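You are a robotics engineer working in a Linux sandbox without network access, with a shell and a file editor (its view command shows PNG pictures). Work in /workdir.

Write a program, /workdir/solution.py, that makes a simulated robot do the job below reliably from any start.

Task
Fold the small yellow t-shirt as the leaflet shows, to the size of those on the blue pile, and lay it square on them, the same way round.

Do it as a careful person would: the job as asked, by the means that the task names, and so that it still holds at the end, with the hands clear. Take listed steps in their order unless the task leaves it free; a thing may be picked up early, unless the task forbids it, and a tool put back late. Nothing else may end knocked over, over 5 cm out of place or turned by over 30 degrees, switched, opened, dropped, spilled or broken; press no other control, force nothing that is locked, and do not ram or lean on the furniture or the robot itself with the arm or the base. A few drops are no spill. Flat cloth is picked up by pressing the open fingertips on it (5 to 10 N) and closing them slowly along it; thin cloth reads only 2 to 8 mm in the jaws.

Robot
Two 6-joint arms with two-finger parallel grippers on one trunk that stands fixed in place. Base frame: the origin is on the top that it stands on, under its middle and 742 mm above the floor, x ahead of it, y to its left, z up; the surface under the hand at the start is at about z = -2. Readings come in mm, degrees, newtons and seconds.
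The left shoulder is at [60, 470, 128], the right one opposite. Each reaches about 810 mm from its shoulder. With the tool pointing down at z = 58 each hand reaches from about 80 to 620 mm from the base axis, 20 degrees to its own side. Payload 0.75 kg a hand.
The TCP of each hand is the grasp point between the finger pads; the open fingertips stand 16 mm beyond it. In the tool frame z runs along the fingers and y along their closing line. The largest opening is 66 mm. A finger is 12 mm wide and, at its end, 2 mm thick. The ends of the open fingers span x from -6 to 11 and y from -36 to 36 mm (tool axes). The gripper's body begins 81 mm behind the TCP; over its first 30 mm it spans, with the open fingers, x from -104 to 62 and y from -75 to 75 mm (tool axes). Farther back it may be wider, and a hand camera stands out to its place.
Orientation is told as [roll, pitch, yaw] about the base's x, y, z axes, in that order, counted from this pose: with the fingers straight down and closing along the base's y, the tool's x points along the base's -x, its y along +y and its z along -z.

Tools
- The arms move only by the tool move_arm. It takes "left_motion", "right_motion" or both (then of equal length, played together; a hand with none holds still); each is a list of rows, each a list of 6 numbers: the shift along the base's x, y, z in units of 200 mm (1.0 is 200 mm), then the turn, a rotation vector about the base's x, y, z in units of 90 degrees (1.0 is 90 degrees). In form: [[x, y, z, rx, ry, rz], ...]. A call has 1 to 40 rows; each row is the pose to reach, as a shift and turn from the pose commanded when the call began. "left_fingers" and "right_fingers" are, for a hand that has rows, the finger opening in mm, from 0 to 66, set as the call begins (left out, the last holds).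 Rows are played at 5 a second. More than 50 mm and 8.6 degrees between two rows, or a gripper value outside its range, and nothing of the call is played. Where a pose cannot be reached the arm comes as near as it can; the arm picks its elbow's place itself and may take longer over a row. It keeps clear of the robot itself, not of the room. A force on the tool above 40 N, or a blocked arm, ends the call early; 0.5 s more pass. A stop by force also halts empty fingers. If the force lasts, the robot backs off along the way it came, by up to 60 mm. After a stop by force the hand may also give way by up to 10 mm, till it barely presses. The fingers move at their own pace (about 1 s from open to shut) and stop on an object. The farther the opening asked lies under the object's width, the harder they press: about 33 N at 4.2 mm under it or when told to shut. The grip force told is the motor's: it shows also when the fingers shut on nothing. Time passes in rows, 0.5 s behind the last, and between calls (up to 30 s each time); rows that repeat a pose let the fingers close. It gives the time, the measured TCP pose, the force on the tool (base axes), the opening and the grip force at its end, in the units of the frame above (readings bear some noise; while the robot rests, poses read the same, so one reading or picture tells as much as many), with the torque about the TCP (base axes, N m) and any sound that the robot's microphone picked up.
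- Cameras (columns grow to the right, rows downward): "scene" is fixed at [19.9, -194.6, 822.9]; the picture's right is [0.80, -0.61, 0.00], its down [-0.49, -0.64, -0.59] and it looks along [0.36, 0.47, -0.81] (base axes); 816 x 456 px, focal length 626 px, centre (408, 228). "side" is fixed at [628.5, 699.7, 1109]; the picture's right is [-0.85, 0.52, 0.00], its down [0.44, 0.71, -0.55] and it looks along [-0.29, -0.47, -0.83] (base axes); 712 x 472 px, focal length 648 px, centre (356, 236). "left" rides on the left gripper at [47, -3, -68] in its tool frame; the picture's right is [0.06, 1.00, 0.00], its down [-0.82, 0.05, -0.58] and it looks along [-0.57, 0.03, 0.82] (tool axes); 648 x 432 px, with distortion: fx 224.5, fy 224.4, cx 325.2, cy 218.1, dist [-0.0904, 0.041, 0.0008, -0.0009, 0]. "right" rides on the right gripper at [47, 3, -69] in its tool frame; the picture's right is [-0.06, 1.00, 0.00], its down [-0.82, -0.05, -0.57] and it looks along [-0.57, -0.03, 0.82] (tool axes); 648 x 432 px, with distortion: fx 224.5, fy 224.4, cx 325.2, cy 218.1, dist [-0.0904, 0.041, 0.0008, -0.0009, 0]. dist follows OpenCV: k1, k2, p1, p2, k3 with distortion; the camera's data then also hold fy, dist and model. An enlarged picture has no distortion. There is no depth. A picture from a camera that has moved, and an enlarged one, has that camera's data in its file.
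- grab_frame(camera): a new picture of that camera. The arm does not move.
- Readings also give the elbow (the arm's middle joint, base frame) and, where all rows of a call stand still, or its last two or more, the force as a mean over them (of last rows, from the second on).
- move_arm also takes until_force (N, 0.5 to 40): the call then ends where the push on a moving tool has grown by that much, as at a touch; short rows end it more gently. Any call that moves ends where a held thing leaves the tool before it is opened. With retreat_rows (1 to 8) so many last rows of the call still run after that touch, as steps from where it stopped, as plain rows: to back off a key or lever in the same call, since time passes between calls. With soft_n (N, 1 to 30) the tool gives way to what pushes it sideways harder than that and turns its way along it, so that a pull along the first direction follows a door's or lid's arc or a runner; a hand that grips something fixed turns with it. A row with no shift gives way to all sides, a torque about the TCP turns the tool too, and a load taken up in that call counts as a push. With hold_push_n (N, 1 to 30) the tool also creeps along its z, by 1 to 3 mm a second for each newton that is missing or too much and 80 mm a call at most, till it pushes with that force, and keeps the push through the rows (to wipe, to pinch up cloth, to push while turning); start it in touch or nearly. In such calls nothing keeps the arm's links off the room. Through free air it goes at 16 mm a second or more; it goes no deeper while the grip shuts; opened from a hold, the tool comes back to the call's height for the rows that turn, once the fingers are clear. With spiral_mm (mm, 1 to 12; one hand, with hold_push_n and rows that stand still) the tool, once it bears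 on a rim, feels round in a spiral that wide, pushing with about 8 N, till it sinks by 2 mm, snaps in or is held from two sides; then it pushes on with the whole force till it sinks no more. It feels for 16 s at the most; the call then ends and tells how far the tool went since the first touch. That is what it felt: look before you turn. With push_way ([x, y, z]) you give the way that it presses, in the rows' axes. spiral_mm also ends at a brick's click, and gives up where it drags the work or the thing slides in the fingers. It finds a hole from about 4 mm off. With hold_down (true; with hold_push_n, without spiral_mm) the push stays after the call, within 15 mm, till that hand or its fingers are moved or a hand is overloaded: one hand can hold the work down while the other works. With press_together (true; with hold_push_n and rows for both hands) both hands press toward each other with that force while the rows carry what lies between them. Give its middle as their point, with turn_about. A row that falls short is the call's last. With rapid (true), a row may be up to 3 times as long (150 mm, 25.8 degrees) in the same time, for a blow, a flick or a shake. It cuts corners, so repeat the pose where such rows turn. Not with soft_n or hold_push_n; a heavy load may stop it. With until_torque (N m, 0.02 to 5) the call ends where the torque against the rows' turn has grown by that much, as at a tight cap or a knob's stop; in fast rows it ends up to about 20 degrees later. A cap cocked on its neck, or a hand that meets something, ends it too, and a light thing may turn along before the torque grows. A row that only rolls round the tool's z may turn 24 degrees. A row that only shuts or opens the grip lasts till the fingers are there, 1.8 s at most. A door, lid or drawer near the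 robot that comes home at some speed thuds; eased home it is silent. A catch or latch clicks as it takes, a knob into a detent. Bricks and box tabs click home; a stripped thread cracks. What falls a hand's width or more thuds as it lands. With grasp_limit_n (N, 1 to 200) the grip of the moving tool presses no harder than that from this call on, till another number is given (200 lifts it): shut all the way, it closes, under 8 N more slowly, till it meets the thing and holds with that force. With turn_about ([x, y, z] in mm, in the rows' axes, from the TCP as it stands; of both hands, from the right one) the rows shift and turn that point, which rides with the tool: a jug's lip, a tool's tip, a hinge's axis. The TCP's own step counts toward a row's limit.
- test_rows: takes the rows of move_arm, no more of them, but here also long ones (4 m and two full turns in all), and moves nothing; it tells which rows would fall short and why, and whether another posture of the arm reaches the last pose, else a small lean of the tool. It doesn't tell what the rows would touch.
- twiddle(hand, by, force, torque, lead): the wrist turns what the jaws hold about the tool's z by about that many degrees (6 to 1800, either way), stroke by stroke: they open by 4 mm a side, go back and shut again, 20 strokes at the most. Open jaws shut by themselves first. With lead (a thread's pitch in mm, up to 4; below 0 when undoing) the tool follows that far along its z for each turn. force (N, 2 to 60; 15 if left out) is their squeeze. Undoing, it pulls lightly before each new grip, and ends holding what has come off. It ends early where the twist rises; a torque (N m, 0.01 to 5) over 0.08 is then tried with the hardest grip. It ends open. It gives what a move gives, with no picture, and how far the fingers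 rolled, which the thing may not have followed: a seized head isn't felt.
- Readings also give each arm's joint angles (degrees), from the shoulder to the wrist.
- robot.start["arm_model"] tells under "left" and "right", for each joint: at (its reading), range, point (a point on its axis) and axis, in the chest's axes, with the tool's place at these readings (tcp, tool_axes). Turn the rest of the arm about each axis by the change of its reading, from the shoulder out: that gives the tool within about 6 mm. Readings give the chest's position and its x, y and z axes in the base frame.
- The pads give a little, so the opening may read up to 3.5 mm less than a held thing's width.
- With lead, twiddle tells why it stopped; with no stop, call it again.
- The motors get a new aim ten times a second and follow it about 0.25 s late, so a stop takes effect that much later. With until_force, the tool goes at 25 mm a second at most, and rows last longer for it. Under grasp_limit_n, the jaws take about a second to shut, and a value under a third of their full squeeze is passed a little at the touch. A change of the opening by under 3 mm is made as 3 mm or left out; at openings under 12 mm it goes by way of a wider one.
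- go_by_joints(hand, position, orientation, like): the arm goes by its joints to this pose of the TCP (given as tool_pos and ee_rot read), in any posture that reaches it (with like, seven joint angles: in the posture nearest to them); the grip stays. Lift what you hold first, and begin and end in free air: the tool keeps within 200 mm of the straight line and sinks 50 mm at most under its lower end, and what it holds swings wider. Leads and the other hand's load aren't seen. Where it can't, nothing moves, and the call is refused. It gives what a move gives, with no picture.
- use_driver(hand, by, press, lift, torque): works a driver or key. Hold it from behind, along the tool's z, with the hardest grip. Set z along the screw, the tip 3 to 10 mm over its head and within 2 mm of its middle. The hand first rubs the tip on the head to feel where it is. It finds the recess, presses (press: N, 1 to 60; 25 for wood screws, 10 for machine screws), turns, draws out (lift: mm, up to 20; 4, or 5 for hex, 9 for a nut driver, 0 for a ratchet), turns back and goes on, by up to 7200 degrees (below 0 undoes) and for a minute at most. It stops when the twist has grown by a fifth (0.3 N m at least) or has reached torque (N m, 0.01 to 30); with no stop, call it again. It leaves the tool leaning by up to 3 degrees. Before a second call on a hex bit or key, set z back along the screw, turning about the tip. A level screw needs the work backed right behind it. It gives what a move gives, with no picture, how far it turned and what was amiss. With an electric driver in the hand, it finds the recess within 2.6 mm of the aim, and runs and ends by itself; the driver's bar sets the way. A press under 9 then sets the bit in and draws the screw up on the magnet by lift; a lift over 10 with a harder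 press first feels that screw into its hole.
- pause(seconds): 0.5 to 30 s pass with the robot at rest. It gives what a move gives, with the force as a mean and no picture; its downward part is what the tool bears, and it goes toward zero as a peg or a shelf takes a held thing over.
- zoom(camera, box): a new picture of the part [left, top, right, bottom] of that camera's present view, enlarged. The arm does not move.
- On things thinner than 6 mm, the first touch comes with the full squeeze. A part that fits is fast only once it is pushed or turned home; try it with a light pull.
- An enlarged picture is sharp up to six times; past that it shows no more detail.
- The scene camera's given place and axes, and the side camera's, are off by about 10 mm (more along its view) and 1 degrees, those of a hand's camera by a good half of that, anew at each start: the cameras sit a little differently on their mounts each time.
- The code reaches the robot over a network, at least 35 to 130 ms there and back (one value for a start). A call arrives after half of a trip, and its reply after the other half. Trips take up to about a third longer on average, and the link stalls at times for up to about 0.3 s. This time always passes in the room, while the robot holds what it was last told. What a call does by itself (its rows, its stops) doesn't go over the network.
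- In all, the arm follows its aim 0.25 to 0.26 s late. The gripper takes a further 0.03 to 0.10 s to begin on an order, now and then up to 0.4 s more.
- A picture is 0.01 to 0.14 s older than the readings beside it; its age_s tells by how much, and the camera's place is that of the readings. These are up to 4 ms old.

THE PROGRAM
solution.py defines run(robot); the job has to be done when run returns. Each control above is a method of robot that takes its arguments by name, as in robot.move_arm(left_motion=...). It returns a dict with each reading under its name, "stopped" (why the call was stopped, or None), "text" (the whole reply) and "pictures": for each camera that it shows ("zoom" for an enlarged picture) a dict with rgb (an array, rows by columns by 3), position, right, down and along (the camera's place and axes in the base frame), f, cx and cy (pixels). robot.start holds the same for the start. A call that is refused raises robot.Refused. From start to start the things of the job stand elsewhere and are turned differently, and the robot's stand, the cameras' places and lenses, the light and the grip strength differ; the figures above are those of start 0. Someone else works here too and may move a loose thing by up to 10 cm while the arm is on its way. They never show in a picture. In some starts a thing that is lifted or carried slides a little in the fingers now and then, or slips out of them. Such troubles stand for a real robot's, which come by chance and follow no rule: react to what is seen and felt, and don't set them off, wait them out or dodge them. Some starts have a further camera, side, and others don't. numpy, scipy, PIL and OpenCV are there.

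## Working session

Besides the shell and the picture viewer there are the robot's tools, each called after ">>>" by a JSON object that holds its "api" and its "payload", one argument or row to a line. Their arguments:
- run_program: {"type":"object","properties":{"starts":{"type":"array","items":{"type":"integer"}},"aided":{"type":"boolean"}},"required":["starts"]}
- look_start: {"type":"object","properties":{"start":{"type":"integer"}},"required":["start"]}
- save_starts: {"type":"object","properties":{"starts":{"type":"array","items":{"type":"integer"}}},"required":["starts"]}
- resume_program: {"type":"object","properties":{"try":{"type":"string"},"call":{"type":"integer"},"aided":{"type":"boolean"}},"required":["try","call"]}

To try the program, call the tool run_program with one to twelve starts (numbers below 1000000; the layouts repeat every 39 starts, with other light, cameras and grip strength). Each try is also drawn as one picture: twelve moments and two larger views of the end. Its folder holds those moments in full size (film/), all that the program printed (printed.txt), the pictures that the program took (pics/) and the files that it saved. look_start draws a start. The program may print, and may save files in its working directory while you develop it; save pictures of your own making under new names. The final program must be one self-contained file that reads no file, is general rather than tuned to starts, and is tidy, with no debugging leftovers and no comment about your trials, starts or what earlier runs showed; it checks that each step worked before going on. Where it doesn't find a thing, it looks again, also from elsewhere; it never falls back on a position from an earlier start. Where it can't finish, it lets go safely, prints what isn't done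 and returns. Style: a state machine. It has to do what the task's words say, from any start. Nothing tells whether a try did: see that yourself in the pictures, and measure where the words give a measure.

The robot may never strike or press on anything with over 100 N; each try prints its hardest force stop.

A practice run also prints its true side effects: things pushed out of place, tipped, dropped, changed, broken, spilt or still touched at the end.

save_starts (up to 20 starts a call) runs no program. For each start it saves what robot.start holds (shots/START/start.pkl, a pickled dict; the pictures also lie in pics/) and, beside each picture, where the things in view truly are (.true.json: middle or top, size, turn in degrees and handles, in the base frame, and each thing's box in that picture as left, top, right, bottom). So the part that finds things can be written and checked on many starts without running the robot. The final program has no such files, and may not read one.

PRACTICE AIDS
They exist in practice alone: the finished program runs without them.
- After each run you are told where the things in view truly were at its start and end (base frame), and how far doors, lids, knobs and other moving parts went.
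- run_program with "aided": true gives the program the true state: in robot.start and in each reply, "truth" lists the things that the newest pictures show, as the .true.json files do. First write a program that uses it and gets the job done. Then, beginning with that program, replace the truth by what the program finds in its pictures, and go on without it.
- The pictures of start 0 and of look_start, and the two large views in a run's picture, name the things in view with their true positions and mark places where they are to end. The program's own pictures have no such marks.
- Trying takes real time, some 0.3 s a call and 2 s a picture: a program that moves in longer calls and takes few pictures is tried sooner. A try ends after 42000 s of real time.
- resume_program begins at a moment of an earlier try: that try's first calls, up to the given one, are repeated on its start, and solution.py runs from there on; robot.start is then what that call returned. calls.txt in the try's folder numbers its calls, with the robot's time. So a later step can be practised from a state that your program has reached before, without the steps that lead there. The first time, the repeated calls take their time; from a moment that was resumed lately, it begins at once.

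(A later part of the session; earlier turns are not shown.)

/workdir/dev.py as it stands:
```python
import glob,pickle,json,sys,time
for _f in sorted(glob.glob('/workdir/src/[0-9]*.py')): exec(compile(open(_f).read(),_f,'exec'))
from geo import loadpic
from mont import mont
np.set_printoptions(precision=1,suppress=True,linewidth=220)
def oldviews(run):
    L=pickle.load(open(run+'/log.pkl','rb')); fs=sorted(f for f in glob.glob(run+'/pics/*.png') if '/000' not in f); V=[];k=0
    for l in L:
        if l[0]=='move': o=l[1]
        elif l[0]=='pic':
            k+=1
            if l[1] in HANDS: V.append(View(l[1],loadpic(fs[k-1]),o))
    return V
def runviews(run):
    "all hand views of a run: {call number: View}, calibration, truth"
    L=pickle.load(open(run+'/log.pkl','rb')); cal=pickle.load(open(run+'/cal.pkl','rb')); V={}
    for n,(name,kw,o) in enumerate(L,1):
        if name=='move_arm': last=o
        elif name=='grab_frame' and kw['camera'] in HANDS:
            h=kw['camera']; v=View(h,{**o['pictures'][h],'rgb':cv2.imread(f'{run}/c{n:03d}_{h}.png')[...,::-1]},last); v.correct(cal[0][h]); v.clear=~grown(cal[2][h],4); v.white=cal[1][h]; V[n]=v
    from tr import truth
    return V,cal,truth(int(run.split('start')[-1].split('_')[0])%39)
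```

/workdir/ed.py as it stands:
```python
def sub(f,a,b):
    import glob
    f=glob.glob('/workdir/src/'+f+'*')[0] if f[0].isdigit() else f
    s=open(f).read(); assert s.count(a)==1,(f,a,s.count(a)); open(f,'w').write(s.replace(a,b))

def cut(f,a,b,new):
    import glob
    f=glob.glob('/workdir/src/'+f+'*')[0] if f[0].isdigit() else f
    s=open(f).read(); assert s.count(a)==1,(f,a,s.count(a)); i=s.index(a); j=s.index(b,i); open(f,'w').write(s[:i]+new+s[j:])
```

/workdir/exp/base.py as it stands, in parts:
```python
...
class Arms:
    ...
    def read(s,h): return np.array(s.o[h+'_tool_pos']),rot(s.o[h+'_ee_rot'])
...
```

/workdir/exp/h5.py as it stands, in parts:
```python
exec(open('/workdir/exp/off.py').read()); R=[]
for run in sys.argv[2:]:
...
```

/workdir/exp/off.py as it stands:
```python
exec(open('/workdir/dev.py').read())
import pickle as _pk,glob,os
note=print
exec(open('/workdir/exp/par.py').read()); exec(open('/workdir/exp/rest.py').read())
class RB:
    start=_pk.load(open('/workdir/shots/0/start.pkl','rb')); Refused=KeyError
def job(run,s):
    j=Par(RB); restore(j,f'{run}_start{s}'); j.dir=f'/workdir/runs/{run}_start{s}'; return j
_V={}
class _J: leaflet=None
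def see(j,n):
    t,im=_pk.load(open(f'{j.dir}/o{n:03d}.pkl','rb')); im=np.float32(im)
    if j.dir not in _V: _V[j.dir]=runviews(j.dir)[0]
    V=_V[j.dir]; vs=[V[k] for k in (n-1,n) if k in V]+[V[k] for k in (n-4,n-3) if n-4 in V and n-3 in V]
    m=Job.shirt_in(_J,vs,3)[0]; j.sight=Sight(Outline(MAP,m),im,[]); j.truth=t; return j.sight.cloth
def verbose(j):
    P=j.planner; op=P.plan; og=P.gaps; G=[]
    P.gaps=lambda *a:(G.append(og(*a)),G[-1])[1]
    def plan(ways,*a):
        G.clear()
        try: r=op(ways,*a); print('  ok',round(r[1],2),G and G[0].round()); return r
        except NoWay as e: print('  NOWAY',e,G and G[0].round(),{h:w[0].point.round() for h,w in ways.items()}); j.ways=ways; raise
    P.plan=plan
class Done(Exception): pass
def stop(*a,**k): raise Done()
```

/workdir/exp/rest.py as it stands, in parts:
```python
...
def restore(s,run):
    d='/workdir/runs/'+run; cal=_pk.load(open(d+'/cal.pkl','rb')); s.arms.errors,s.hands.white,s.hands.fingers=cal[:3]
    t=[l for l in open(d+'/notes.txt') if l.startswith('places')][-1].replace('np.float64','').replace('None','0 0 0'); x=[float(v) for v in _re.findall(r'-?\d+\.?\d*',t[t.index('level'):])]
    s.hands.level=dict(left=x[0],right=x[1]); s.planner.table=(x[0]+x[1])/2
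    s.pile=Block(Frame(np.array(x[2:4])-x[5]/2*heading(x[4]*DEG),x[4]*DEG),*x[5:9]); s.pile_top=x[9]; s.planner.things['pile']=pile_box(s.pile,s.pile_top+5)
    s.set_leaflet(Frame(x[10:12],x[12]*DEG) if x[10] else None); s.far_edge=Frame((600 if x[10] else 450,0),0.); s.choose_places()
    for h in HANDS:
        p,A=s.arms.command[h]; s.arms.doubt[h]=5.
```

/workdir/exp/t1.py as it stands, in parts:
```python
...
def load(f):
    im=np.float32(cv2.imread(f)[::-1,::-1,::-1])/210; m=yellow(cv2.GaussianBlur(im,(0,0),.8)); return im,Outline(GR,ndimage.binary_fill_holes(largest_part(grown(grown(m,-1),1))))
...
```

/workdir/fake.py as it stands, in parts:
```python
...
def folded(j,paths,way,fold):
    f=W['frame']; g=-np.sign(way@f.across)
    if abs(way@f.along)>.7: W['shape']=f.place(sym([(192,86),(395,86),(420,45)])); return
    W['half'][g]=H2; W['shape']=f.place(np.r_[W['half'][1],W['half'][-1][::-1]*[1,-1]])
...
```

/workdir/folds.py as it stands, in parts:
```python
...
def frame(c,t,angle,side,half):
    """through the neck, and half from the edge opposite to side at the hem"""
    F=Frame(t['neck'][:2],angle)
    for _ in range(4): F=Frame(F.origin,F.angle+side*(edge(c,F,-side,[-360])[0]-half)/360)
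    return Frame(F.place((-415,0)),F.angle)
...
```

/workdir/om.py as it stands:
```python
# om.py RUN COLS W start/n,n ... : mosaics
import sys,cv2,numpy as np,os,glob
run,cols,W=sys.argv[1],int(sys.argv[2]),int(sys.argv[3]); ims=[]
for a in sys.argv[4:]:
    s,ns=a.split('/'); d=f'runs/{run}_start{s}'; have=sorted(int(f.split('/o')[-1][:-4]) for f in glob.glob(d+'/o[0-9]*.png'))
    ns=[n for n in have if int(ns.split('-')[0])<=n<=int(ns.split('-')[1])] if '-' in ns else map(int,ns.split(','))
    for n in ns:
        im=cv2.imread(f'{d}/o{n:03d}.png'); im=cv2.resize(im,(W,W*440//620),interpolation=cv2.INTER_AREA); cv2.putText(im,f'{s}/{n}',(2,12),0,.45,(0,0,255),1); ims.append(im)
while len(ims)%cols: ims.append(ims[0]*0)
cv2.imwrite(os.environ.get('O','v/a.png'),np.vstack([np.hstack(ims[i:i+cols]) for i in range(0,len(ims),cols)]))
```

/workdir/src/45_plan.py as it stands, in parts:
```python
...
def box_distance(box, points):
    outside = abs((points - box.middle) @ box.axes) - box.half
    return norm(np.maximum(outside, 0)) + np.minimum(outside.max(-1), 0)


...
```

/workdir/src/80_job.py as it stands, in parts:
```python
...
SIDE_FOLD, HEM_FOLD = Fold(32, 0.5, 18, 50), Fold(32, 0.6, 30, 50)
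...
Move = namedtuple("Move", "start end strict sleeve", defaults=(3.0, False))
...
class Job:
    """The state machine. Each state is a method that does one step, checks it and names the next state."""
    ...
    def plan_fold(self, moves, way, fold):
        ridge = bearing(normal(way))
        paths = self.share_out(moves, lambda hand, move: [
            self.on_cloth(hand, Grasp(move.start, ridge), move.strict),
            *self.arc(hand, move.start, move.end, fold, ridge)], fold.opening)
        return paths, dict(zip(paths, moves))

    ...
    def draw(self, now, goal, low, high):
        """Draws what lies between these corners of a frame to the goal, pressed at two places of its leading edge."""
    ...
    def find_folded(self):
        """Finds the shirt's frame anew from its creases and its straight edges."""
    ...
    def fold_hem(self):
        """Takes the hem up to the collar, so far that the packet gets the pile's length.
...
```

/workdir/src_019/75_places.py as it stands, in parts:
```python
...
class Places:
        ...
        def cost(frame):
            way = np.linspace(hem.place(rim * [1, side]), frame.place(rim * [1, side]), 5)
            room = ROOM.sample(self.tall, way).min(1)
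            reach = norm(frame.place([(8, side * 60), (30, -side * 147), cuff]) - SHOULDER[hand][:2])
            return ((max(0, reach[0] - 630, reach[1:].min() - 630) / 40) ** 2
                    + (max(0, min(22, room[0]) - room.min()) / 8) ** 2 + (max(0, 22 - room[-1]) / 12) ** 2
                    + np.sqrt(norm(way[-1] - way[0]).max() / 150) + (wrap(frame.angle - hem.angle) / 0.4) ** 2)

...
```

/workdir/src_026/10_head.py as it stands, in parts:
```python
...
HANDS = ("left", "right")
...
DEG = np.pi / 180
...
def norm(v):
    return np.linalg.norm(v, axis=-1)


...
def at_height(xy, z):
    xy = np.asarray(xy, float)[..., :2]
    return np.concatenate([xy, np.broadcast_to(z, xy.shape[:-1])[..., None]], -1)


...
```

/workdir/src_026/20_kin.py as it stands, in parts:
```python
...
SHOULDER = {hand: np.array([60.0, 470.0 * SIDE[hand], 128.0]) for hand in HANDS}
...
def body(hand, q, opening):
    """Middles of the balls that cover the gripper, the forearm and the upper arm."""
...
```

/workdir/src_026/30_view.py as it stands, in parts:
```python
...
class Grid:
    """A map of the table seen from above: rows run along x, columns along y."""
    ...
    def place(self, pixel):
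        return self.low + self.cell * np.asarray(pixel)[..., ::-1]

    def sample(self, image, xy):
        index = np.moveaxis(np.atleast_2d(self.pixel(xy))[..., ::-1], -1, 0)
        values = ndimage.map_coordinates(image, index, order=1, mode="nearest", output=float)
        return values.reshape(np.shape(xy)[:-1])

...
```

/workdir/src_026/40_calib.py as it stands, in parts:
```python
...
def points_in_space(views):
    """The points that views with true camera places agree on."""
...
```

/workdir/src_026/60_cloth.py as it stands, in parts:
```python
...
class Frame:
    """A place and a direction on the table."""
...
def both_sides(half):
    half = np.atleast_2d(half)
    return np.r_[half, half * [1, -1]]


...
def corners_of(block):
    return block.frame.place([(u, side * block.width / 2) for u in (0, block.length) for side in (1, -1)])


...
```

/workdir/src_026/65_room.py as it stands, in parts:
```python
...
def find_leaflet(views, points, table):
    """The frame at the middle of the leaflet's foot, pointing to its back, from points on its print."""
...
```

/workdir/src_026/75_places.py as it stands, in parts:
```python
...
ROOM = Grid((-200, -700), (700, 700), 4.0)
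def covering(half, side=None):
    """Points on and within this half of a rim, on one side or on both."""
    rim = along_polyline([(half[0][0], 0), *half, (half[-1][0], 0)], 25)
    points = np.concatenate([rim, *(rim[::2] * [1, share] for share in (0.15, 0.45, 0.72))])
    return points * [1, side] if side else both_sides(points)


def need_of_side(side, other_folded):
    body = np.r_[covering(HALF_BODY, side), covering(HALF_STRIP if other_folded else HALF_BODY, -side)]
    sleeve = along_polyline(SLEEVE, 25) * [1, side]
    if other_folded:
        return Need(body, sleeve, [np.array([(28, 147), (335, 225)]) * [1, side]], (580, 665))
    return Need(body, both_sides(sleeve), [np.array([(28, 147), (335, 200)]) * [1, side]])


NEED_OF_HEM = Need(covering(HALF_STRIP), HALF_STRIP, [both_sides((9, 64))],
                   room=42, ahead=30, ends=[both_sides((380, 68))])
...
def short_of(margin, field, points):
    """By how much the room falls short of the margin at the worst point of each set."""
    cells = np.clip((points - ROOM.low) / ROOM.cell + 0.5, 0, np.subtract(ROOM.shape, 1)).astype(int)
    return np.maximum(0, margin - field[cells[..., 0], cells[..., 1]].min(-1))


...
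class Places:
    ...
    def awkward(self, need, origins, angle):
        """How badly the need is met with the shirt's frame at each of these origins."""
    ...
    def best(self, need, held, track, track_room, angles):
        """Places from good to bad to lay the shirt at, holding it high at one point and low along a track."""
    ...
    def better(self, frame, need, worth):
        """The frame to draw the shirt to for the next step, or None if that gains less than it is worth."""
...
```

View /workdir/v/a.png

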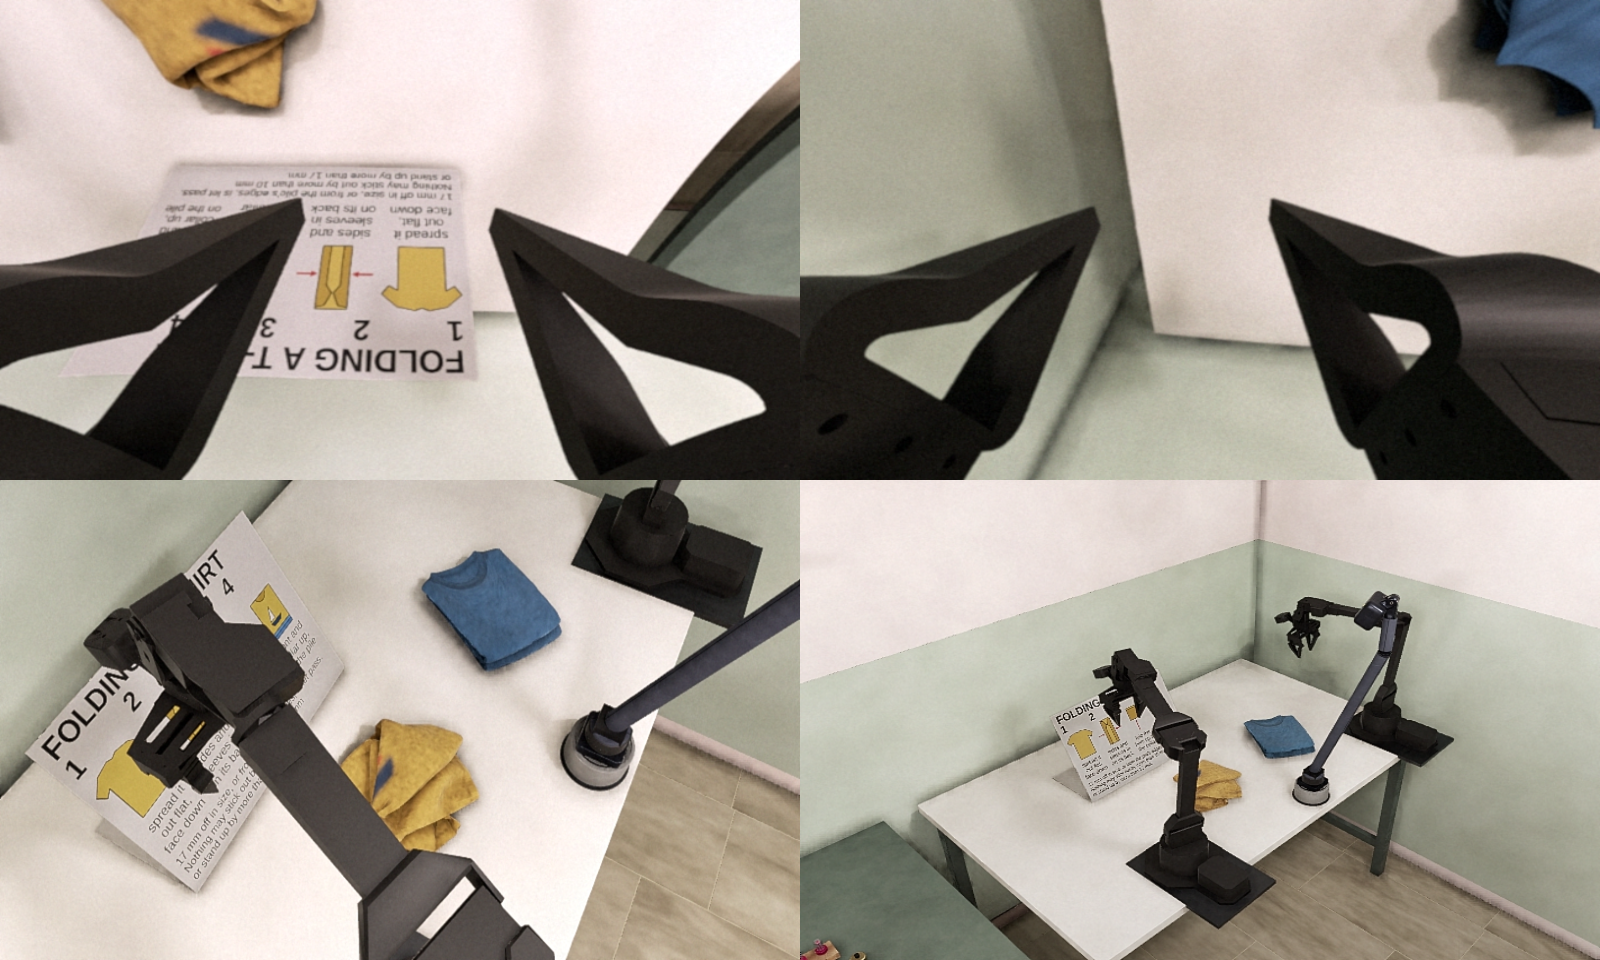

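```bash
cd /workdir && PYTHONPATH=. python3 - <<'EOF'
from ed import sub, cut
sub('75','''    return (np.maximum(0, near - reach) + np.maximum(0, reach - far) / 2).sum(-1)
''','''    return (np.maximum(0, near - reach) + np.maximum(0, reach - far) / 2 + 3 * np.maximum(0, reach - 700)).sum(-1)
''')
EOF
cat > /tmp/q9.py <<'EOF'
exec(open('/workdir/exp/off.py').read())
for s,n,f0 in ((1536,310,Frame((407,-1),-202*DEG)),(1536,323,Frame((391,22),-202*DEG)),(1552,None,None)):
    j=job('026',s)
    if n is None:
        L=open(j.dir+'/notes.txt').read().split('TROUBLE fold_hem')[0]; print(L[-2500:]); continue
    j.look=lambda *a: see(j,n); j.hem=f0; j.folded=[1,-1]; Job.find_folded(j); print(s,n,j.hem.origin,j.hem.angle/DEG,j.room.awkward(NEED_OF_HEM,j.hem.origin[None],j.hem.angle))
    g=j.room.better(j.hem,NEED_OF_HEM,0.7); print(g and (g.origin,g.angle/DEG))
    verbose(j); j.pinch=stop
    try: j.fold_hem()
    except (Done,NoWay) as e: print(repr(e))
    for fr in (j.hem,g):
      if fr:
        try: j.plan_fold([Move(fr.place((9,k*64)),fr.place((347,k*68))) for k in (1,-1)],fr.along,HEM_FOLD)
        except NoWay: pass
EOF
python3 /tmp/q9.py 2>&1 | cut -c1-200; cat exp/rest.py
```

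```text
1536 310 [408.   -2.3] -201.9667254303611 [2.8]
(array([392. ,  21.7]), np.float64(-201.9667254303611))
  NOWAY no room for the hands [] {'left': array([379., -55.,  -4.]), 'right': array([417.,  43.,  -4.])}
  NOWAY no room for the hands [] {'right': array([379., -55.,  -4.]), 'left': array([417.,  43.,  -4.])}
NoWay('the arms can do it in none of the ways')
  NOWAY no room for the hands [] {'left': array([376., -58.,  -4.]), 'right': array([424.,  60.,  -4.])}
  ok 0.97 [17.  8.  8.]
  NOWAY no room for the hands [] {'left': array([360., -34.,  -4.]), 'right': array([408.,  84.,  -4.])}
  ok 0.84 [20.  8.  7.]
1536 323 [405.4  23.3] -201.08755001296808 [0.2]
None
  NOWAY no room for the hands [] {'left': array([378., -28.,  -4.]), 'right': array([413.,  71.,  -4.])}
  NOWAY no room for the hands [] {'right': array([378., -28.,  -4.]), 'left': array([413.,  71.,  -4.])}
NoWay('the arms can do it in none of the ways')
  NOWAY no room for the hands [] {'left': array([374., -33.,  -4.]), 'right': array([420.,  86.,  -4.])}
  ok 0.88 [16. 13.  7.]
65.7/0 
#154 pic left
#155 pic right
#156 210.4s/2171 rows 5 l:[162 260 367] F[-1.7  1.3 -1.9] w66.0/0 r:[ 169 -158  369] F[-1.1 -3.3 -3.7] w65.7/0 
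#157 pic left
#158 pic right
  truth own [[409, 267, 32], [434, 218, 10], [151, 62, 17], [67, 193, 3]] neck [55.0, 45.0, -1.0] open 0.53 top 32.0 {}
NOTE side [ 1 -1] [82 83 83 83 83 85 85] [ -82  -80  -83  -84 -101 -130  -85] [ -5 428] neck -8.0
#159 214.4s/2177 rows 10 l:[ 81 200  43] F[ 0.9 -0.3  0.8] w32.0/0 r:[ 291 -419  269] F[3.2 1.3 2.5] w65.7/0 
#160 215.8s/2193 rows 4 l:[ 84 198   3] F[ 0.8 -0.3  1.1] w32.0/0 
#161 216.5s/2211 rows 1 l:[ 84 198   2] F[-0.2 -0.3  4.4] w31.9/0 
#162 217.3s/2225 rows 1 l:[ 84 197   1] F[-0.4  1.  11.1] w31.8/0 
#163 219.5s/2275 rows 1 l:[ 85 199   2] F[ 0.7 -0.5  7. ] w2.2/33 
#164 222.6s/2342 rows 12 l:[159  66  27] F[-1.9  3.1  0.2] w2.0/33 
#165 223.4s/2358 rows 1 l:[164  59  24] F[-2.1  4.6  0.6] w2.0/33 
#166 224.3s/2377 rows 1 l:[165  58  24] F[-1.4  5.6  0.2] w16.0/0 
#167 225.9s/2399 rows 5 l:[188  21  76] F[-1.1  1.9 -0.2] w50.0/0 
#168 228.3s/2401 rows 9 l:[228 231 363] F[ 1.7 -2.8  2.7] w66.0/0 r:[ 227 -156  365] F[-1.3 -1.9 -3. ] w65.7/0 
#169 pic left
#170 pic right
#171 229.8s/2404 rows 3 l:[305 458 363] F[2.8 0.8 2.5] w66.0/0 r:[ 328 -373  364] F[2.7 0.4 2.3] w65.7/0 
#172 pic left
#173 pic right
#174 231.8s/2407 rows 5 l:[161 259 365] F[-0.1  1.7 -2.1] w66.0/0 r:[ 171 -155  369] F[-0.2 -3.2 -4.4] w65.7/0 
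#175 pic left
#176 pic right
  truth own [[418, 255, 6], [434, 218, 10], [149, 58, 11], [169, 46, 17]] neck [54.0, 44.0, -1.0] open 0.51 top 39.0 {}
NOTE side [ 1 -1] [81 83 82 82 83 84 85] [-83 -82 -81 -84 -83 -84 -87] [ -4 429] neck None
#177 235.4s/2414 rows 7 l:[334 265  40] F[ 0.1 -0.5  0.6] w36.0/0 r:[ 74 133  38] F[0.2 1.5 0.8] w35.7/0 
#178 236.9s/2437 rows 4 l:[336 265   2] F[ 0.  -0.5  7.6] w36.0/0 r:[ 77 140   7] F[ 0.5  1.2 11.5] w35.8/0 
#179 239.9s/2512 rows 12 l:[306 301   2] F[ 2.2 -2.7  3.5] w36.0/0 r:[ 23 250  16] F[ 0.1 -6.1  2.2] w35.7/0 
#180 240.9s/2530 rows 2 l:[301 304  65] F[-0.7 -0.7 -1. ] w36.0/0 r:[ 21 249  48] F[-0.1 -1.  -1.2] w35.7/0 
NOTE slide [433 234] -153 to [390 240] -173
#181 243.1s/2532 rows 8 l:[232 233 360] F[-0.4  0.2 -1.7] w66.0/0 r:[ 232 -141  366] F[1.2 3.2 3.6] w65.7/0 
#182 pic left
#183 pic right
  truth own [[382, 268, 7], [387, 229, 10], [67, 157, 11], [79, 138, 17]] neck [-25.0, 173.0, -1.0] open 0.5 top 38.0 {}
NOTE side [ 1 -1] [78 81 83 84 82 83 83] [-84 -80 -79 -83 -83 -82 -91] [ -5 430] neck -14.0

import re as _re
def restore(s,run):
    d='/workdir/runs/'+run; cal=_pk.load(open(d+'/cal.pkl','rb')); s.arms.errors,s.hands.white,s.hands.fingers=cal[:3]
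    t=[l for l in open(d+'/notes.txt') if l.startswith('places')][-1].replace('np.float64','').replace('None','0 0 0'); x=[float(v) for v in _re.findall(r'-?\d+\.?\d*',t[t.index('level'):])]
    s.hands.level=dict(left=x[0],right=x[1]); s.planner.table=(x[0]+x[1])/2
    s.pile=Block(Frame(np.array(x[2:4])-x[5]/2*heading(x[4]*DEG),x[4]*DEG),*x[5:9]); s.pile_top=x[9]; s.planner.things['pile']=pile_box(s.pile,s.pile_top+5)
    s.set_leaflet(Frame(x[10:12],x[12]*DEG) if x[10] else None); s.far_edge=Frame((600 if x[10] else 450,0),0.); s.choose_places()
    for h in HANDS:
        p,A=s.arms.command[h]; s.arms.doubt[h]=5.
```

```bash
cd /workdir && PYTHONPATH=. python3 - <<'EOF'
from ed import sub, cut
cut('75','''    def better(self, frame, need, worth):''','''        for twist in''','''    def better(self, frame, need, worth):
        """Frames from good to bad to draw the shirt to for the next step, as far as that gains what it is worth."""
        shifts = Grid((-160, -240), (161, 241), 8.0).xy.reshape(-1, 2)
        middle, cloth = need.body.mean(0), np.r_[need.body, need.loose]
        rubbing = short_of(8, self.tall, frame.place(cloth))
        goals, limit = [], self.awkward(need, frame.origin[None], frame.angle)[0] - worth
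''')
sub('75','''            best = min(best, (cost.min(), Frame(origins[cost.argmin()], turned.angle)), key=lambda found: found[0])
        return best[1]''','''            while cost.min() < min(limit, 60):
                goals.append((cost.min(), Frame(origins[cost.argmin()], turned.angle)))
                cost[norm(shifts - shifts[cost.argmin()]) < 20] = np.inf
        return [goal for _, goal in sorted(goals, key=lambda found: found[0])]''')
cut('80','''    def make_way(self, need, worth=0.7):''','''    def pile_side''','''    def could_fold(self, frame, need):
        """Whether the hands could go from where they pinch to where they let go with the shirt at this frame."""
        with contextlib.suppress(NoWay):
            for starts, ends in zip(need.pairs, need.ends):
                self.plan_fold(list(map(Move, frame.place(starts), frame.place(ends))), frame.along, HEM_FOLD)
            return True
        return False

    def make_way(self, need, worth=0.7):
        """Draws the shirt to where the next step has more room, if there is such a place."""
        for goal in self.room.better(self.hem, need, worth if self.could_fold(self.hem, need) else -np.inf)[:6]:
            with contextlib.suppress(NoWay):
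                if self.could_fold(goal, need):
                    self.draw(self.hem, goal, need.body.min(0) + (25, 28), need.body.max(0) - (50, 28))
                    self.hem = goal
                    return True
        return False

''')
EOF
cat > /tmp/q9.py <<'EOF'
exec(open('/workdir/exp/off.py').read())
for s,n,f0 in ((1552,176,Frame((433,234),-153*DEG)),(1552,183,Frame((390,240),-173*DEG))):
    j=job('026',s); j.planner.swivel_offset={h:j.arms.errors[h][0] for h in HANDS}
    j.look=lambda *a: see(j,n); j.hem=f0; j.folded=[1,-1]; Job.find_folded(j); print(s,n,j.hem.origin,j.hem.angle/DEG,j.room.awkward(NEED_OF_HEM,j.hem.origin[None],j.hem.angle),j.could_fold(j.hem,NEED_OF_HEM))
    t=time.time(); G=j.room.better(j.hem,NEED_OF_HEM,-np.inf); print(len(G),time.time()-t)
    for g in G[:8]: print(g.origin,round(g.angle/DEG),j.room.awkward(NEED_OF_HEM,g.origin[None],g.angle),j.could_fold(g,NEED_OF_HEM), norm(g.place((9,64))-SHOULDER['right'][:2]))
print(corners_of(j.pile))
EOF
python3 /tmp/q9.py 2>&1 | cut -c1-200
```

```text
1552 176 [434.1 235.5] -152.4610010859669 [75.4] False
298 0.4246823787689209
[376.7 223.4] -177 [4.] True 701.5532413685002
[391.2 208.9] -172 [2.5] True 697.5956778882544
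[392.7 207.4] -177 [2.5] True 694.6204673816237
[352.7 231.4] -177 [3.8] True 698.5513994428019
[375.2 224.9] -172 [4.7] True 704.4331996390375
[368.7 213.9] -182 [5.6] True 687.7373536022801
[416.7 199.4] -177 [2.6] True 699.2885574043219
[415.2 200.9] -172 [4.5] True 702.3702507547538
1552 183 [394.1 244. ] -169.26257572957334 [31.1] True
699 0.4639756679534912
[357.6 161.1] -179 [0.3] False 636.626960223657
[365.1 135.6] -184 [0.] True 615.7348401275676
[451.   94.2] -189 [0.1] True 625.0781854631739
[421.1 127.6] -184 [0.3] True 637.4019819328942
[397.1 127.6] -184 [0.2] True 624.6475587854867
[381.6 169.1] -179 [0.6] True 654.9042625978323
[445.1 127.6] -184 [0.5] True 650.7918257379198
[357.6 185.1] -179 [0.8] True 658.0934764829424
[[  68.7  -51.2]
 [  47.1 -227.4]
 [ 283.5  -77.6]
 [ 261.9 -253.8]]
```

```bash
cd /workdir && PYTHONPATH=. python3 - <<'EOF'
from ed import sub, cut
sub('80','''        if self.make_way(NEED_OF_HEM if len(self.folded) == 2 else need_of_side(-self.folded[0], True)):
            self.find_folded()
''','''        for worth in (0.7, 3.0):
            if not self.make_way(NEED_OF_HEM if len(self.folded) == 2 else need_of_side(-self.folded[0], True), worth):
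                break
            self.find_folded()
''')
sub('80','''            frame = find_leaflet(views, points_in_space(views), self.planner.table)
''','''            points = points_in_space(views)
            off_pile = box_distance(self.planner.things["pile"], at_height(points, self.pile_top)) > 20
            frame = find_leaflet(views, points[off_pile], self.planner.table)
''')
sub('80','''(0.13 * (reach - 450)''','''(0.09 * (reach - 450)''')
EOF
cat /tmp/q7.py; grep -n "ROUND\|NOTE pile\|places\|BLOCK" runs/026_start1528/notes.txt | cut -c1-200; grep -n "blue" runs/026_start1528/notes.txt | head -30 | cut -c1-250
```

```text
exec(open('/workdir/exp/off.py').read())
import inspect
src=open('src/65_room.py').read(); a=src.index('def middle_of_drawings'); b=src.index('def leaflet_box')
s=src[a:b].replace("    return (drawn[0]","    print('   drawn',drawn[[0,-1]] if len(drawn) else None,np.ptp(drawn) if len(drawn) else 0,end=' ')\n    return (drawn[0]").replace("    if on_card.sum() < 50","    print('votes',max(votes)[0],round(angle/DEG),round(foot),'high',high.sum(),'on',on_card.sum(),end=' ')\n    if on_card.sum() < 50")
exec(s)
for d in sorted(glob.glob('runs/02[456]_*')):
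    L=pickle.load(open(d+'/log.pkl','rb')); 
    if not any('grasp_limit_n' in kw for _,kw,_ in L): continue
    V=runviews(d)[0]; pat=''.join('p' if nm=='grab_frame' else 'm' for nm,_,_ in L)
    import re
    for m in re.finditer('(mpp){3,}',pat):
        ns=[k+1 for k in range(*m.span()) if pat[k]=='p']
        if ns[0]<5 or V[ns[2]].position[2]>330: continue
        tr=[t for n in ns for t in L[n-1][2].get('truth',[]) if 'leaflet' in t['name']]
        for k in (6,12):
            if len(ns)<k: continue
            vs=[V[n] for n in ns[:k]]; print(d[5:],ns[0],k,end=' ')
            f=find_leaflet(vs,points_in_space(vs),-4.); print(f and (f.origin.round(),round(f.angle/DEG)),tr and (np.round(np.array(tr[0]['centre'][:2])-100*heading((tr[0]['yaw']+90)*DEG)),tr[0]['yaw']+90))
27:NOTE pile [  83 -188   12] [  89 -189   13] [  92 -193   11] [216 177   5   5]
35:places {'rope': (array([252., 200.]), 165, np.float64(2.1)), 'spread': (array([204., -64.]), 35, np.float64(41.6)), 'flat': (array([312., 152.]), 185, np.float64(21.8))} level {'left': np.float64(-
36:places {'rope': (array([336.,  -4.]), 0, np.float64(0.0)), 'spread': (array([144.,  44.]), 30, np.float64(1.5)), 'flat': (array([468., 176.]), 185, np.float64(2.1))} level {'left': np.float64(-8.47
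53:places {'rope': (array([336.,  -4.]), 0, np.float64(0.0)), 'spread': (array([132., 140.]), -15, np.float64(5.5)), 'flat': (array([432., 200.]), 190, np.float64(2.8))} level {'left': np.float64(-8.4
64:ROUND 1 area 29180 like 0.0 len None print None -> string_out
79:ROUND 2 area 62037 like 0.0 len [208.7 157.5] print False -> spread_by_ends
100:ROUND 3 area 100415 like 0.33 len [454.6 259.7] print True -> spread_by_ends
129:ROUND 4 area 112239 like 0.97 len [330.3 236.6] print False -> lay_by_hem
149:ROUND 5 area 137529 like 0.98 len [428.9 214.3] print False -> fold_side
262:NOTE pile [  84 -189   12] [  89 -189   13] [  92 -193   11] [216 177   5   5]
267:BLOCK packet [324 173] -173.4 [222 185   5   4] carry_to_pile
284:BLOCK laid [ 5 -2] 2.5 [201 191   7   8] collar -2 [  86 -190   11] [  89 -189   13] [  92 -193   11] [58] uncurl
293:BLOCK laid [ 5 -1] 2.8 [203 193   7   8] collar -4 [  87 -191   11] [  89 -189   13] [  92 -193   11] [54] take_off
307:ROUND 6 area 66611 like 0.0 len [242.8 192. ] print False -> spread_by_ends
331:ROUND 7 area 81276 like 0.75 len [419.7 147. ] print False -> lay_by_hem
355:ROUND 8 area 53937 like 0.72 len [323.6 138.9] print False -> spread_by_ends
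381:ROUND 9 area 54497 like 0.8 len [359.3 142.8] print False -> lay_by_hem
409:ROUND 10 area 61940 like 0.89 len [325.7 139.1] print False -> spread_by_ends
433:ROUND 11 area 52526 like 0.0 len [172.9 256.5] print False -> string_out
447:ROUND 12 area 44208 like 0.0 len None print None -> spread_by_ends
469:ROUND 13 area 98401 like 0.52 len [283.4 220.7] print True -> spread_by_ends
492:ROUND 14 area 81198 like 0.51 len [420.8 191.5] print False -> spread_by_ends
522:ROUND 15 area 57269 like 0.51 len [348.5 223. ] print False -> string_out
536:ROUND 16 area 55584 like 0.37 len [268.6 255.1] print False -> spread_by_ends
560:ROUND 17 area 78230 like 0.41 len [386.1 148.8] print False -> spread_by_ends
586:ROUND 18 area 54216 like 0.67 len [274.1 154.4] print False -> lay_by_hem
601:places {'rope': (array([336.,  -4.]), 0, np.float64(0.0)), 'spread': (array([132., 128.]), -15, np.float64(4.4)), 'flat': (array([432., 200.]), 190, np.float64(2.2))} level {'left': np.float64(-8.
603:ROUND 19 area 77181 like 0.81 len [335.9 157.2] print True -> spread_by_ends
629:ROUND 20 area 61530 like 0.72 len [361.8 187. ] print False -> lay_by_hem
650:ROUND 21 area 126891 like 0.94 len [425.7 198.3] print True -> turn_over
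664:ROUND 21 area 70580 like 0.9 len [343.8 137.1] print False -> finish
```

```bash
cd /workdir && cat seq.sh; python3 - <<'EOF'
import pickle,numpy as np
L=pickle.load(open('runs/026_start1528/log.pkl','rb')); last=None
for n,(nm,kw,o) in enumerate(L,1):
    t=[ (np.round(t['centre'][:2]).tolist(),round(t['yaw'])) for t in o.get('truth',[]) if 'blue' in t['name']]
    if t and t!=last and nm=='grab_frame': print(n,t); last=t
EOF
python3 om.py 026 6 300 $(./seq.sh 026 1528 6 21)
```

```text
#!/bin/bash
# seq.sh RUN START FROM TO: picture numbers of rounds
awk -v s=$2 -v a=$3 -v b=$4 'BEGIN{printf "%s/",s} /^#[0-9]+ pic/{n=substr($1,2)} /^ROUND/{if($2>=a&&$2<=b){printf "%s%s",c,n;c=","}} END{printf " "}' runs/$1_start$2/notes.txt
2 [([89.0, -189.0], -77), ([92.0, -193.0], -79)]
536 [([88.0, -217.0], -78), ([90.0, -219.0], -80)]
```

View /workdir/v/a.png

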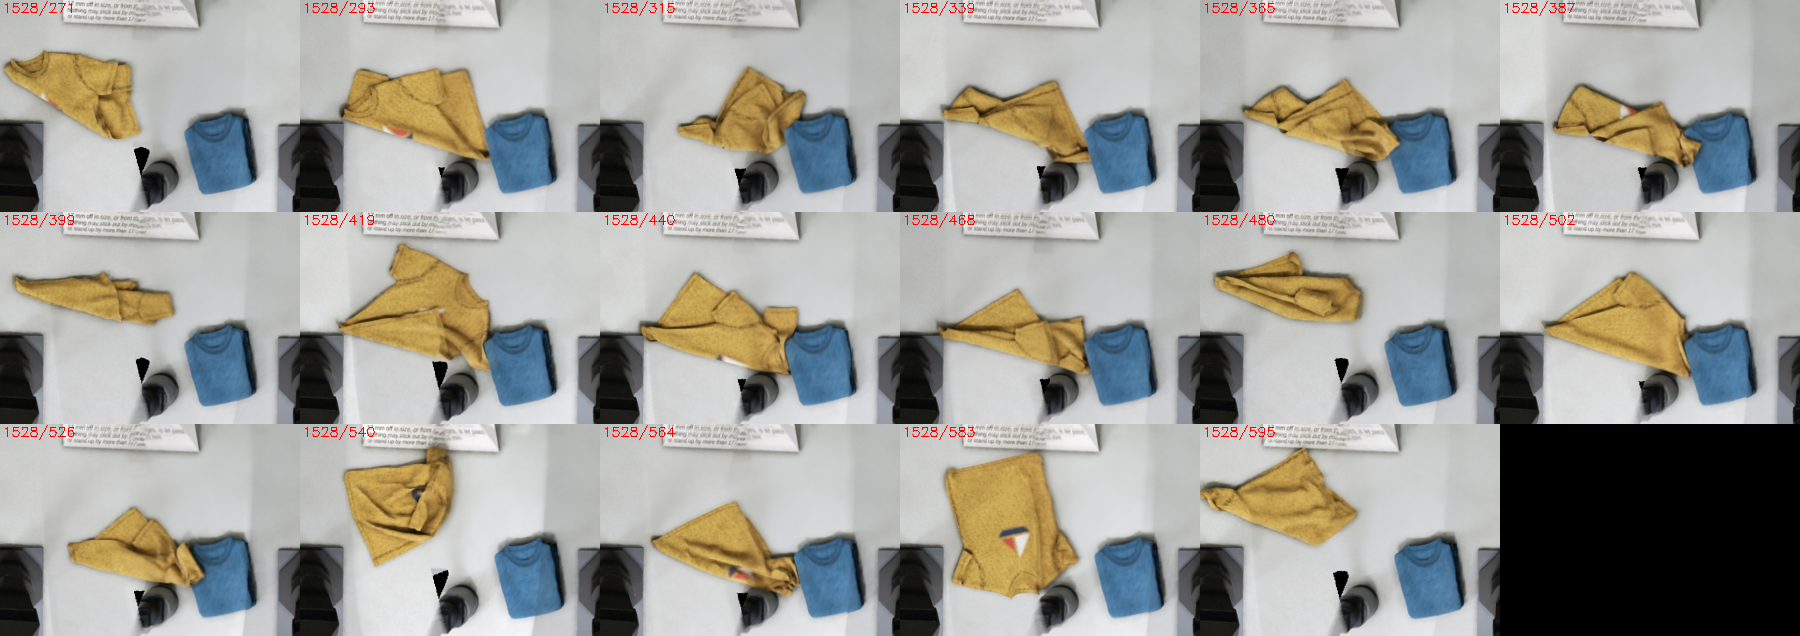

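```bash
cd /workdir && cat > /tmp/q10.py <<'EOF'
exec(open('/workdir/exp/off.py').read())
seen={}
for d in sorted(glob.glob('runs/02[1-6]_*')): seen[int(d.split('start')[1])%39]=d
ims=[]
for k in sorted(seen):
    if len(sys.argv)>1 and str(k) not in sys.argv[1:]: continue
    d=seen[k]; j=job(d[5:8],int(d.split('start')[1])); R=j.room
    im=np.full(ROOM.xy.shape[:2]+(3,),255,np.uint8); im[R.low<=0]=200; im[R.hard<=0]=60; im[R.pile<=0]=(255,120,0)
    px=lambda P:np.int32((np.asarray(P)-ROOM.low)/ROOM.cell)[:,::-1]
    p=j.places['spread'][0]; cv2.polylines(im,[px(p.frame.place([(0,235),(80,170),(310,160),(310,-160),(80,-170),(0,-235)]))],True,(0,0,255))
    f=j.places['flat'][0]; H=np.array([(0,155),(245,155),(243,205),(318,252),(375,155),(425,50)]); cv2.polylines(im,[px(f.frame.place(np.r_[H,H[::-1]*[1,-1]]))],True,(0,160,0))
    im=np.ascontiguousarray(im[::-1,::-1][20:200,50:-50]); cv2.putText(im,'%d: %.1f %.1f'%(k,p.cost,f.cost),(3,12),0,.45,(255,0,255)); ims.append(im)
    print(k,p.frame.origin,round(p.frame.angle/DEG),round(p.cost,1),'pile room',ROOM.sample(R.pile,p.frame.place(both_sides([(5,235),(45,235),(85,235)]))).min().round())
while len(ims)%7: ims.append(ims[0]*0)
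cv2.imwrite('v/a.png',np.vstack([np.hstack(ims[i:i+7]) for i in range(0,len(ims),7)]))
EOF
python3 /tmp/q10.py
```

```text
0 [180. 284.] -15 1.3 pile room 69.0
1 [144. 128.] -15 0.1 pile room 31.0
2 [ 372. -136.] 165 1.4 pile room 35.0
3 [168. 284.] -15 2.6 pile room 98.0
4 [180. 272.] -15 0.5 pile room 129.0
5 [168. -16.] 0 0.0 pile room 78.0
6 [180. 152.] -10 0.1 pile room 41.0
7 [132. 128.] -15 4.5 pile room -19.0
8 [180. 272.] -15 0.8 pile room 59.0
9 [ 444. -124.] 180 7.7 pile room 45.0
10 [144.  56.] 10 0.1 pile room 22.0
11 [156. 116.] -10 0.0 pile room 32.0
12 [132. 128.] -15 2.7 pile room -8.0
13 [180. 272.] -15 0.4 pile room 121.0
15 [156. 152.] -10 13.8 pile room -8.0
16 [ 360. -148.] 165 1.9 pile room 105.0
17 [420. -52.] 180 0.6 pile room 113.0
18 [144.  56.] 25 4.3 pile room 32.0
20 [144. 128.] -15 0.2 pile room 34.0
21 [144. 140.] -15 0.4 pile room 25.0
22 [204. 140.] -5 0.0 pile room 40.0
23 [144. 128.] -15 0.1 pile room 31.0
24 [132.  44.] 25 1.3 pile room 70.0
26 [144. 140.] -15 2.0 pile room 4.0
27 [180. 284.] -15 1.3 pile room 128.0
29 [ 360. -172.] 165 4.1 pile room 92.0
30 [180. 188.] -15 0.1 pile room 61.0
31 [168. 284.] -15 1.9 pile room 95.0
34 [ 444. -136.] 180 10.4 pile room -13.0
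37 [ 372. -124.] 165 1.0 pile room 7.0
38 [156. 152.] -15 0.7 pile room 8.0
```

View /workdir/v/a.png

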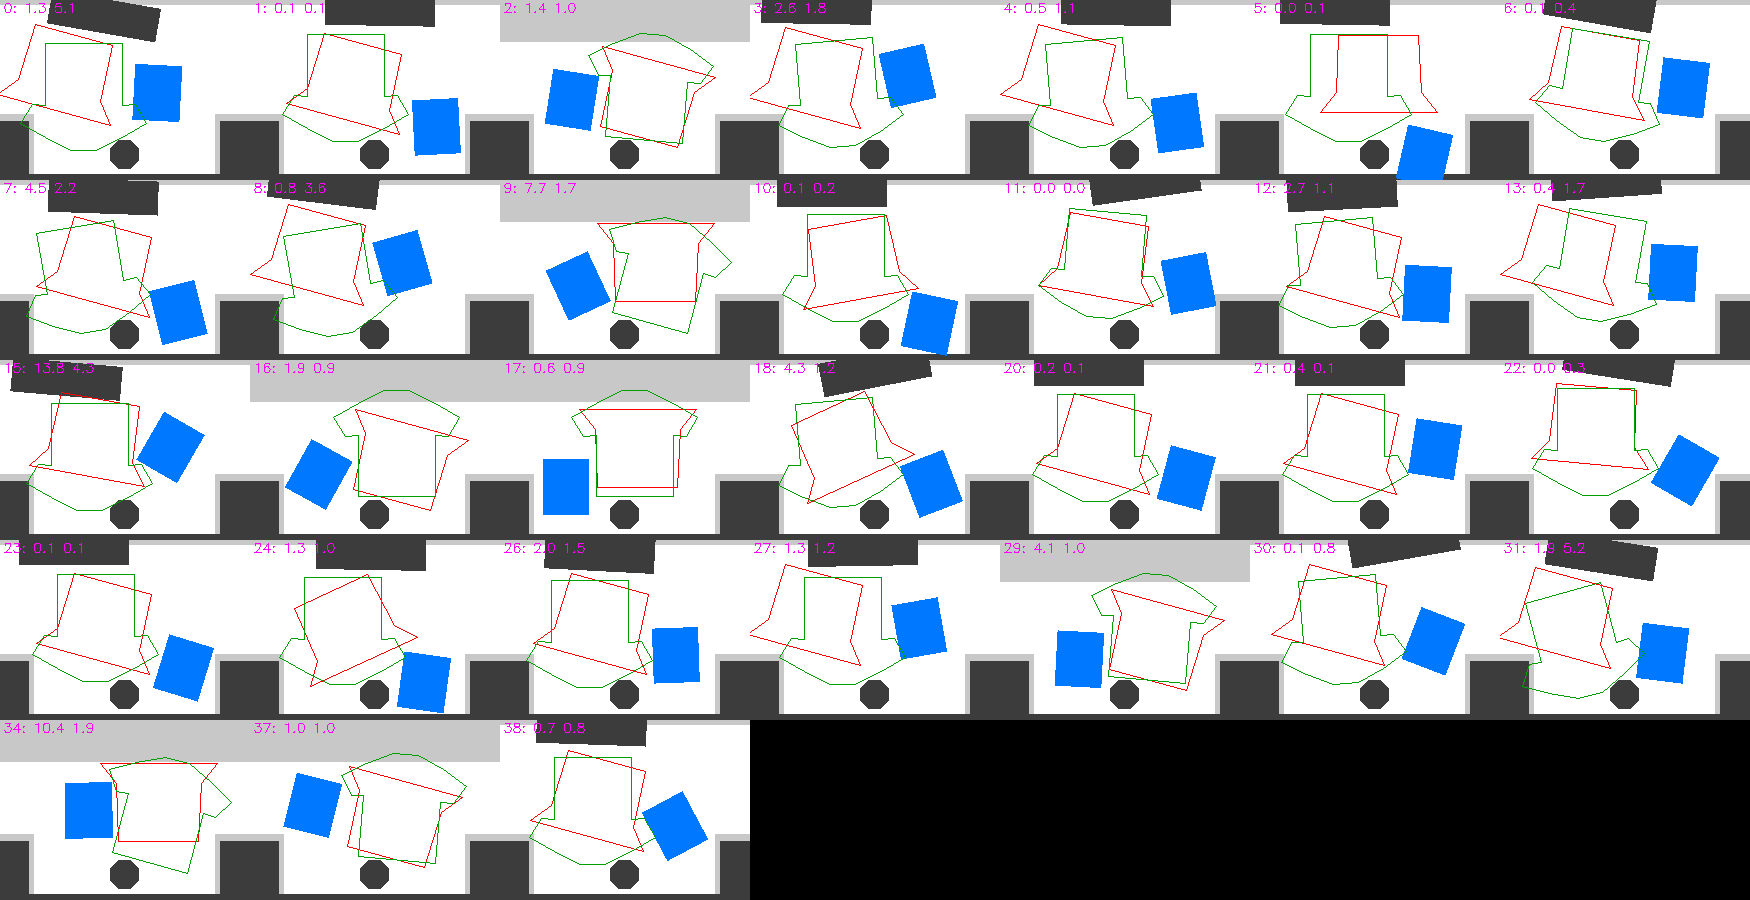

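```bash
cd /workdir && PYTHONPATH=. python3 - <<'EOF'
from ed import sub, cut
sub('75','''(short_of(30, self.tall, low) / 30) ** 2''','''(short_of(30, self.tall, low) / 14) ** 2''')
sub('75','''covering([(-15, 180), (320, 170)]), loose, [both_sides((270, 148))]''','''covering([(-15, 180), (310, 165)]), loose, [both_sides((265, 148))]''')
EOF
python3 /tmp/q10.py
```

```text
0 [180. 284.] -15 0.5 pile room 69.0
1 [168. 128.] -10 0.0 pile room 32.0
2 [ 348. -148.] 160 0.7 pile room 34.0
3 [168. 284.] -15 1.9 pile room 98.0
4 [180. 272.] -15 0.3 pile room 129.0
5 [180.  -4.] 0 0.0 pile room 87.0
6 [180. 152.] -10 0.1 pile room 41.0
7 [120.  44.] 30 2.7 pile room 52.0
8 [180. 272.] -15 0.3 pile room 59.0
9 [ 360. -172.] 165 6.7 pile room 66.0
10 [156.  56.] 10 0.0 pile room 34.0
11 [180. 116.] -5 0.0 pile room 28.0
12 [156. 140.] -10 3.0 pile room 12.0
13 [180. 272.] -15 0.3 pile room 121.0
15 [156. 164.] -10 11.0 pile room -1.0
16 [ 360. -148.] 165 1.4 pile room 105.0
17 [ 360. -124.] 165 0.5 pile room 118.0
18 [144.  56.] 25 2.7 pile room 32.0
20 [156. 116.] -10 0.1 pile room 27.0
21 [144. 140.] -15 0.3 pile room 25.0
22 [204. 140.] -5 0.0 pile room 40.0
23 [168. 128.] -10 0.1 pile room 40.0
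24 [132.  44.] 25 0.6 pile room 70.0
26 [168. 152.] -10 2.5 pile room 17.0
27 [180. 284.] -15 0.5 pile room 128.0
29 [ 360. -160.] 165 3.3 pile room 92.0
30 [180. 152.] -10 0.1 pile room 28.0
31 [180. 284.] -15 1.0 pile room 97.0
34 [ 456. -136.] 180 10.4 pile room 1.0
37 [ 348. -148.] 160 0.7 pile room 30.0
38 [180. 284.] -15 0.8 pile room 113.0
```

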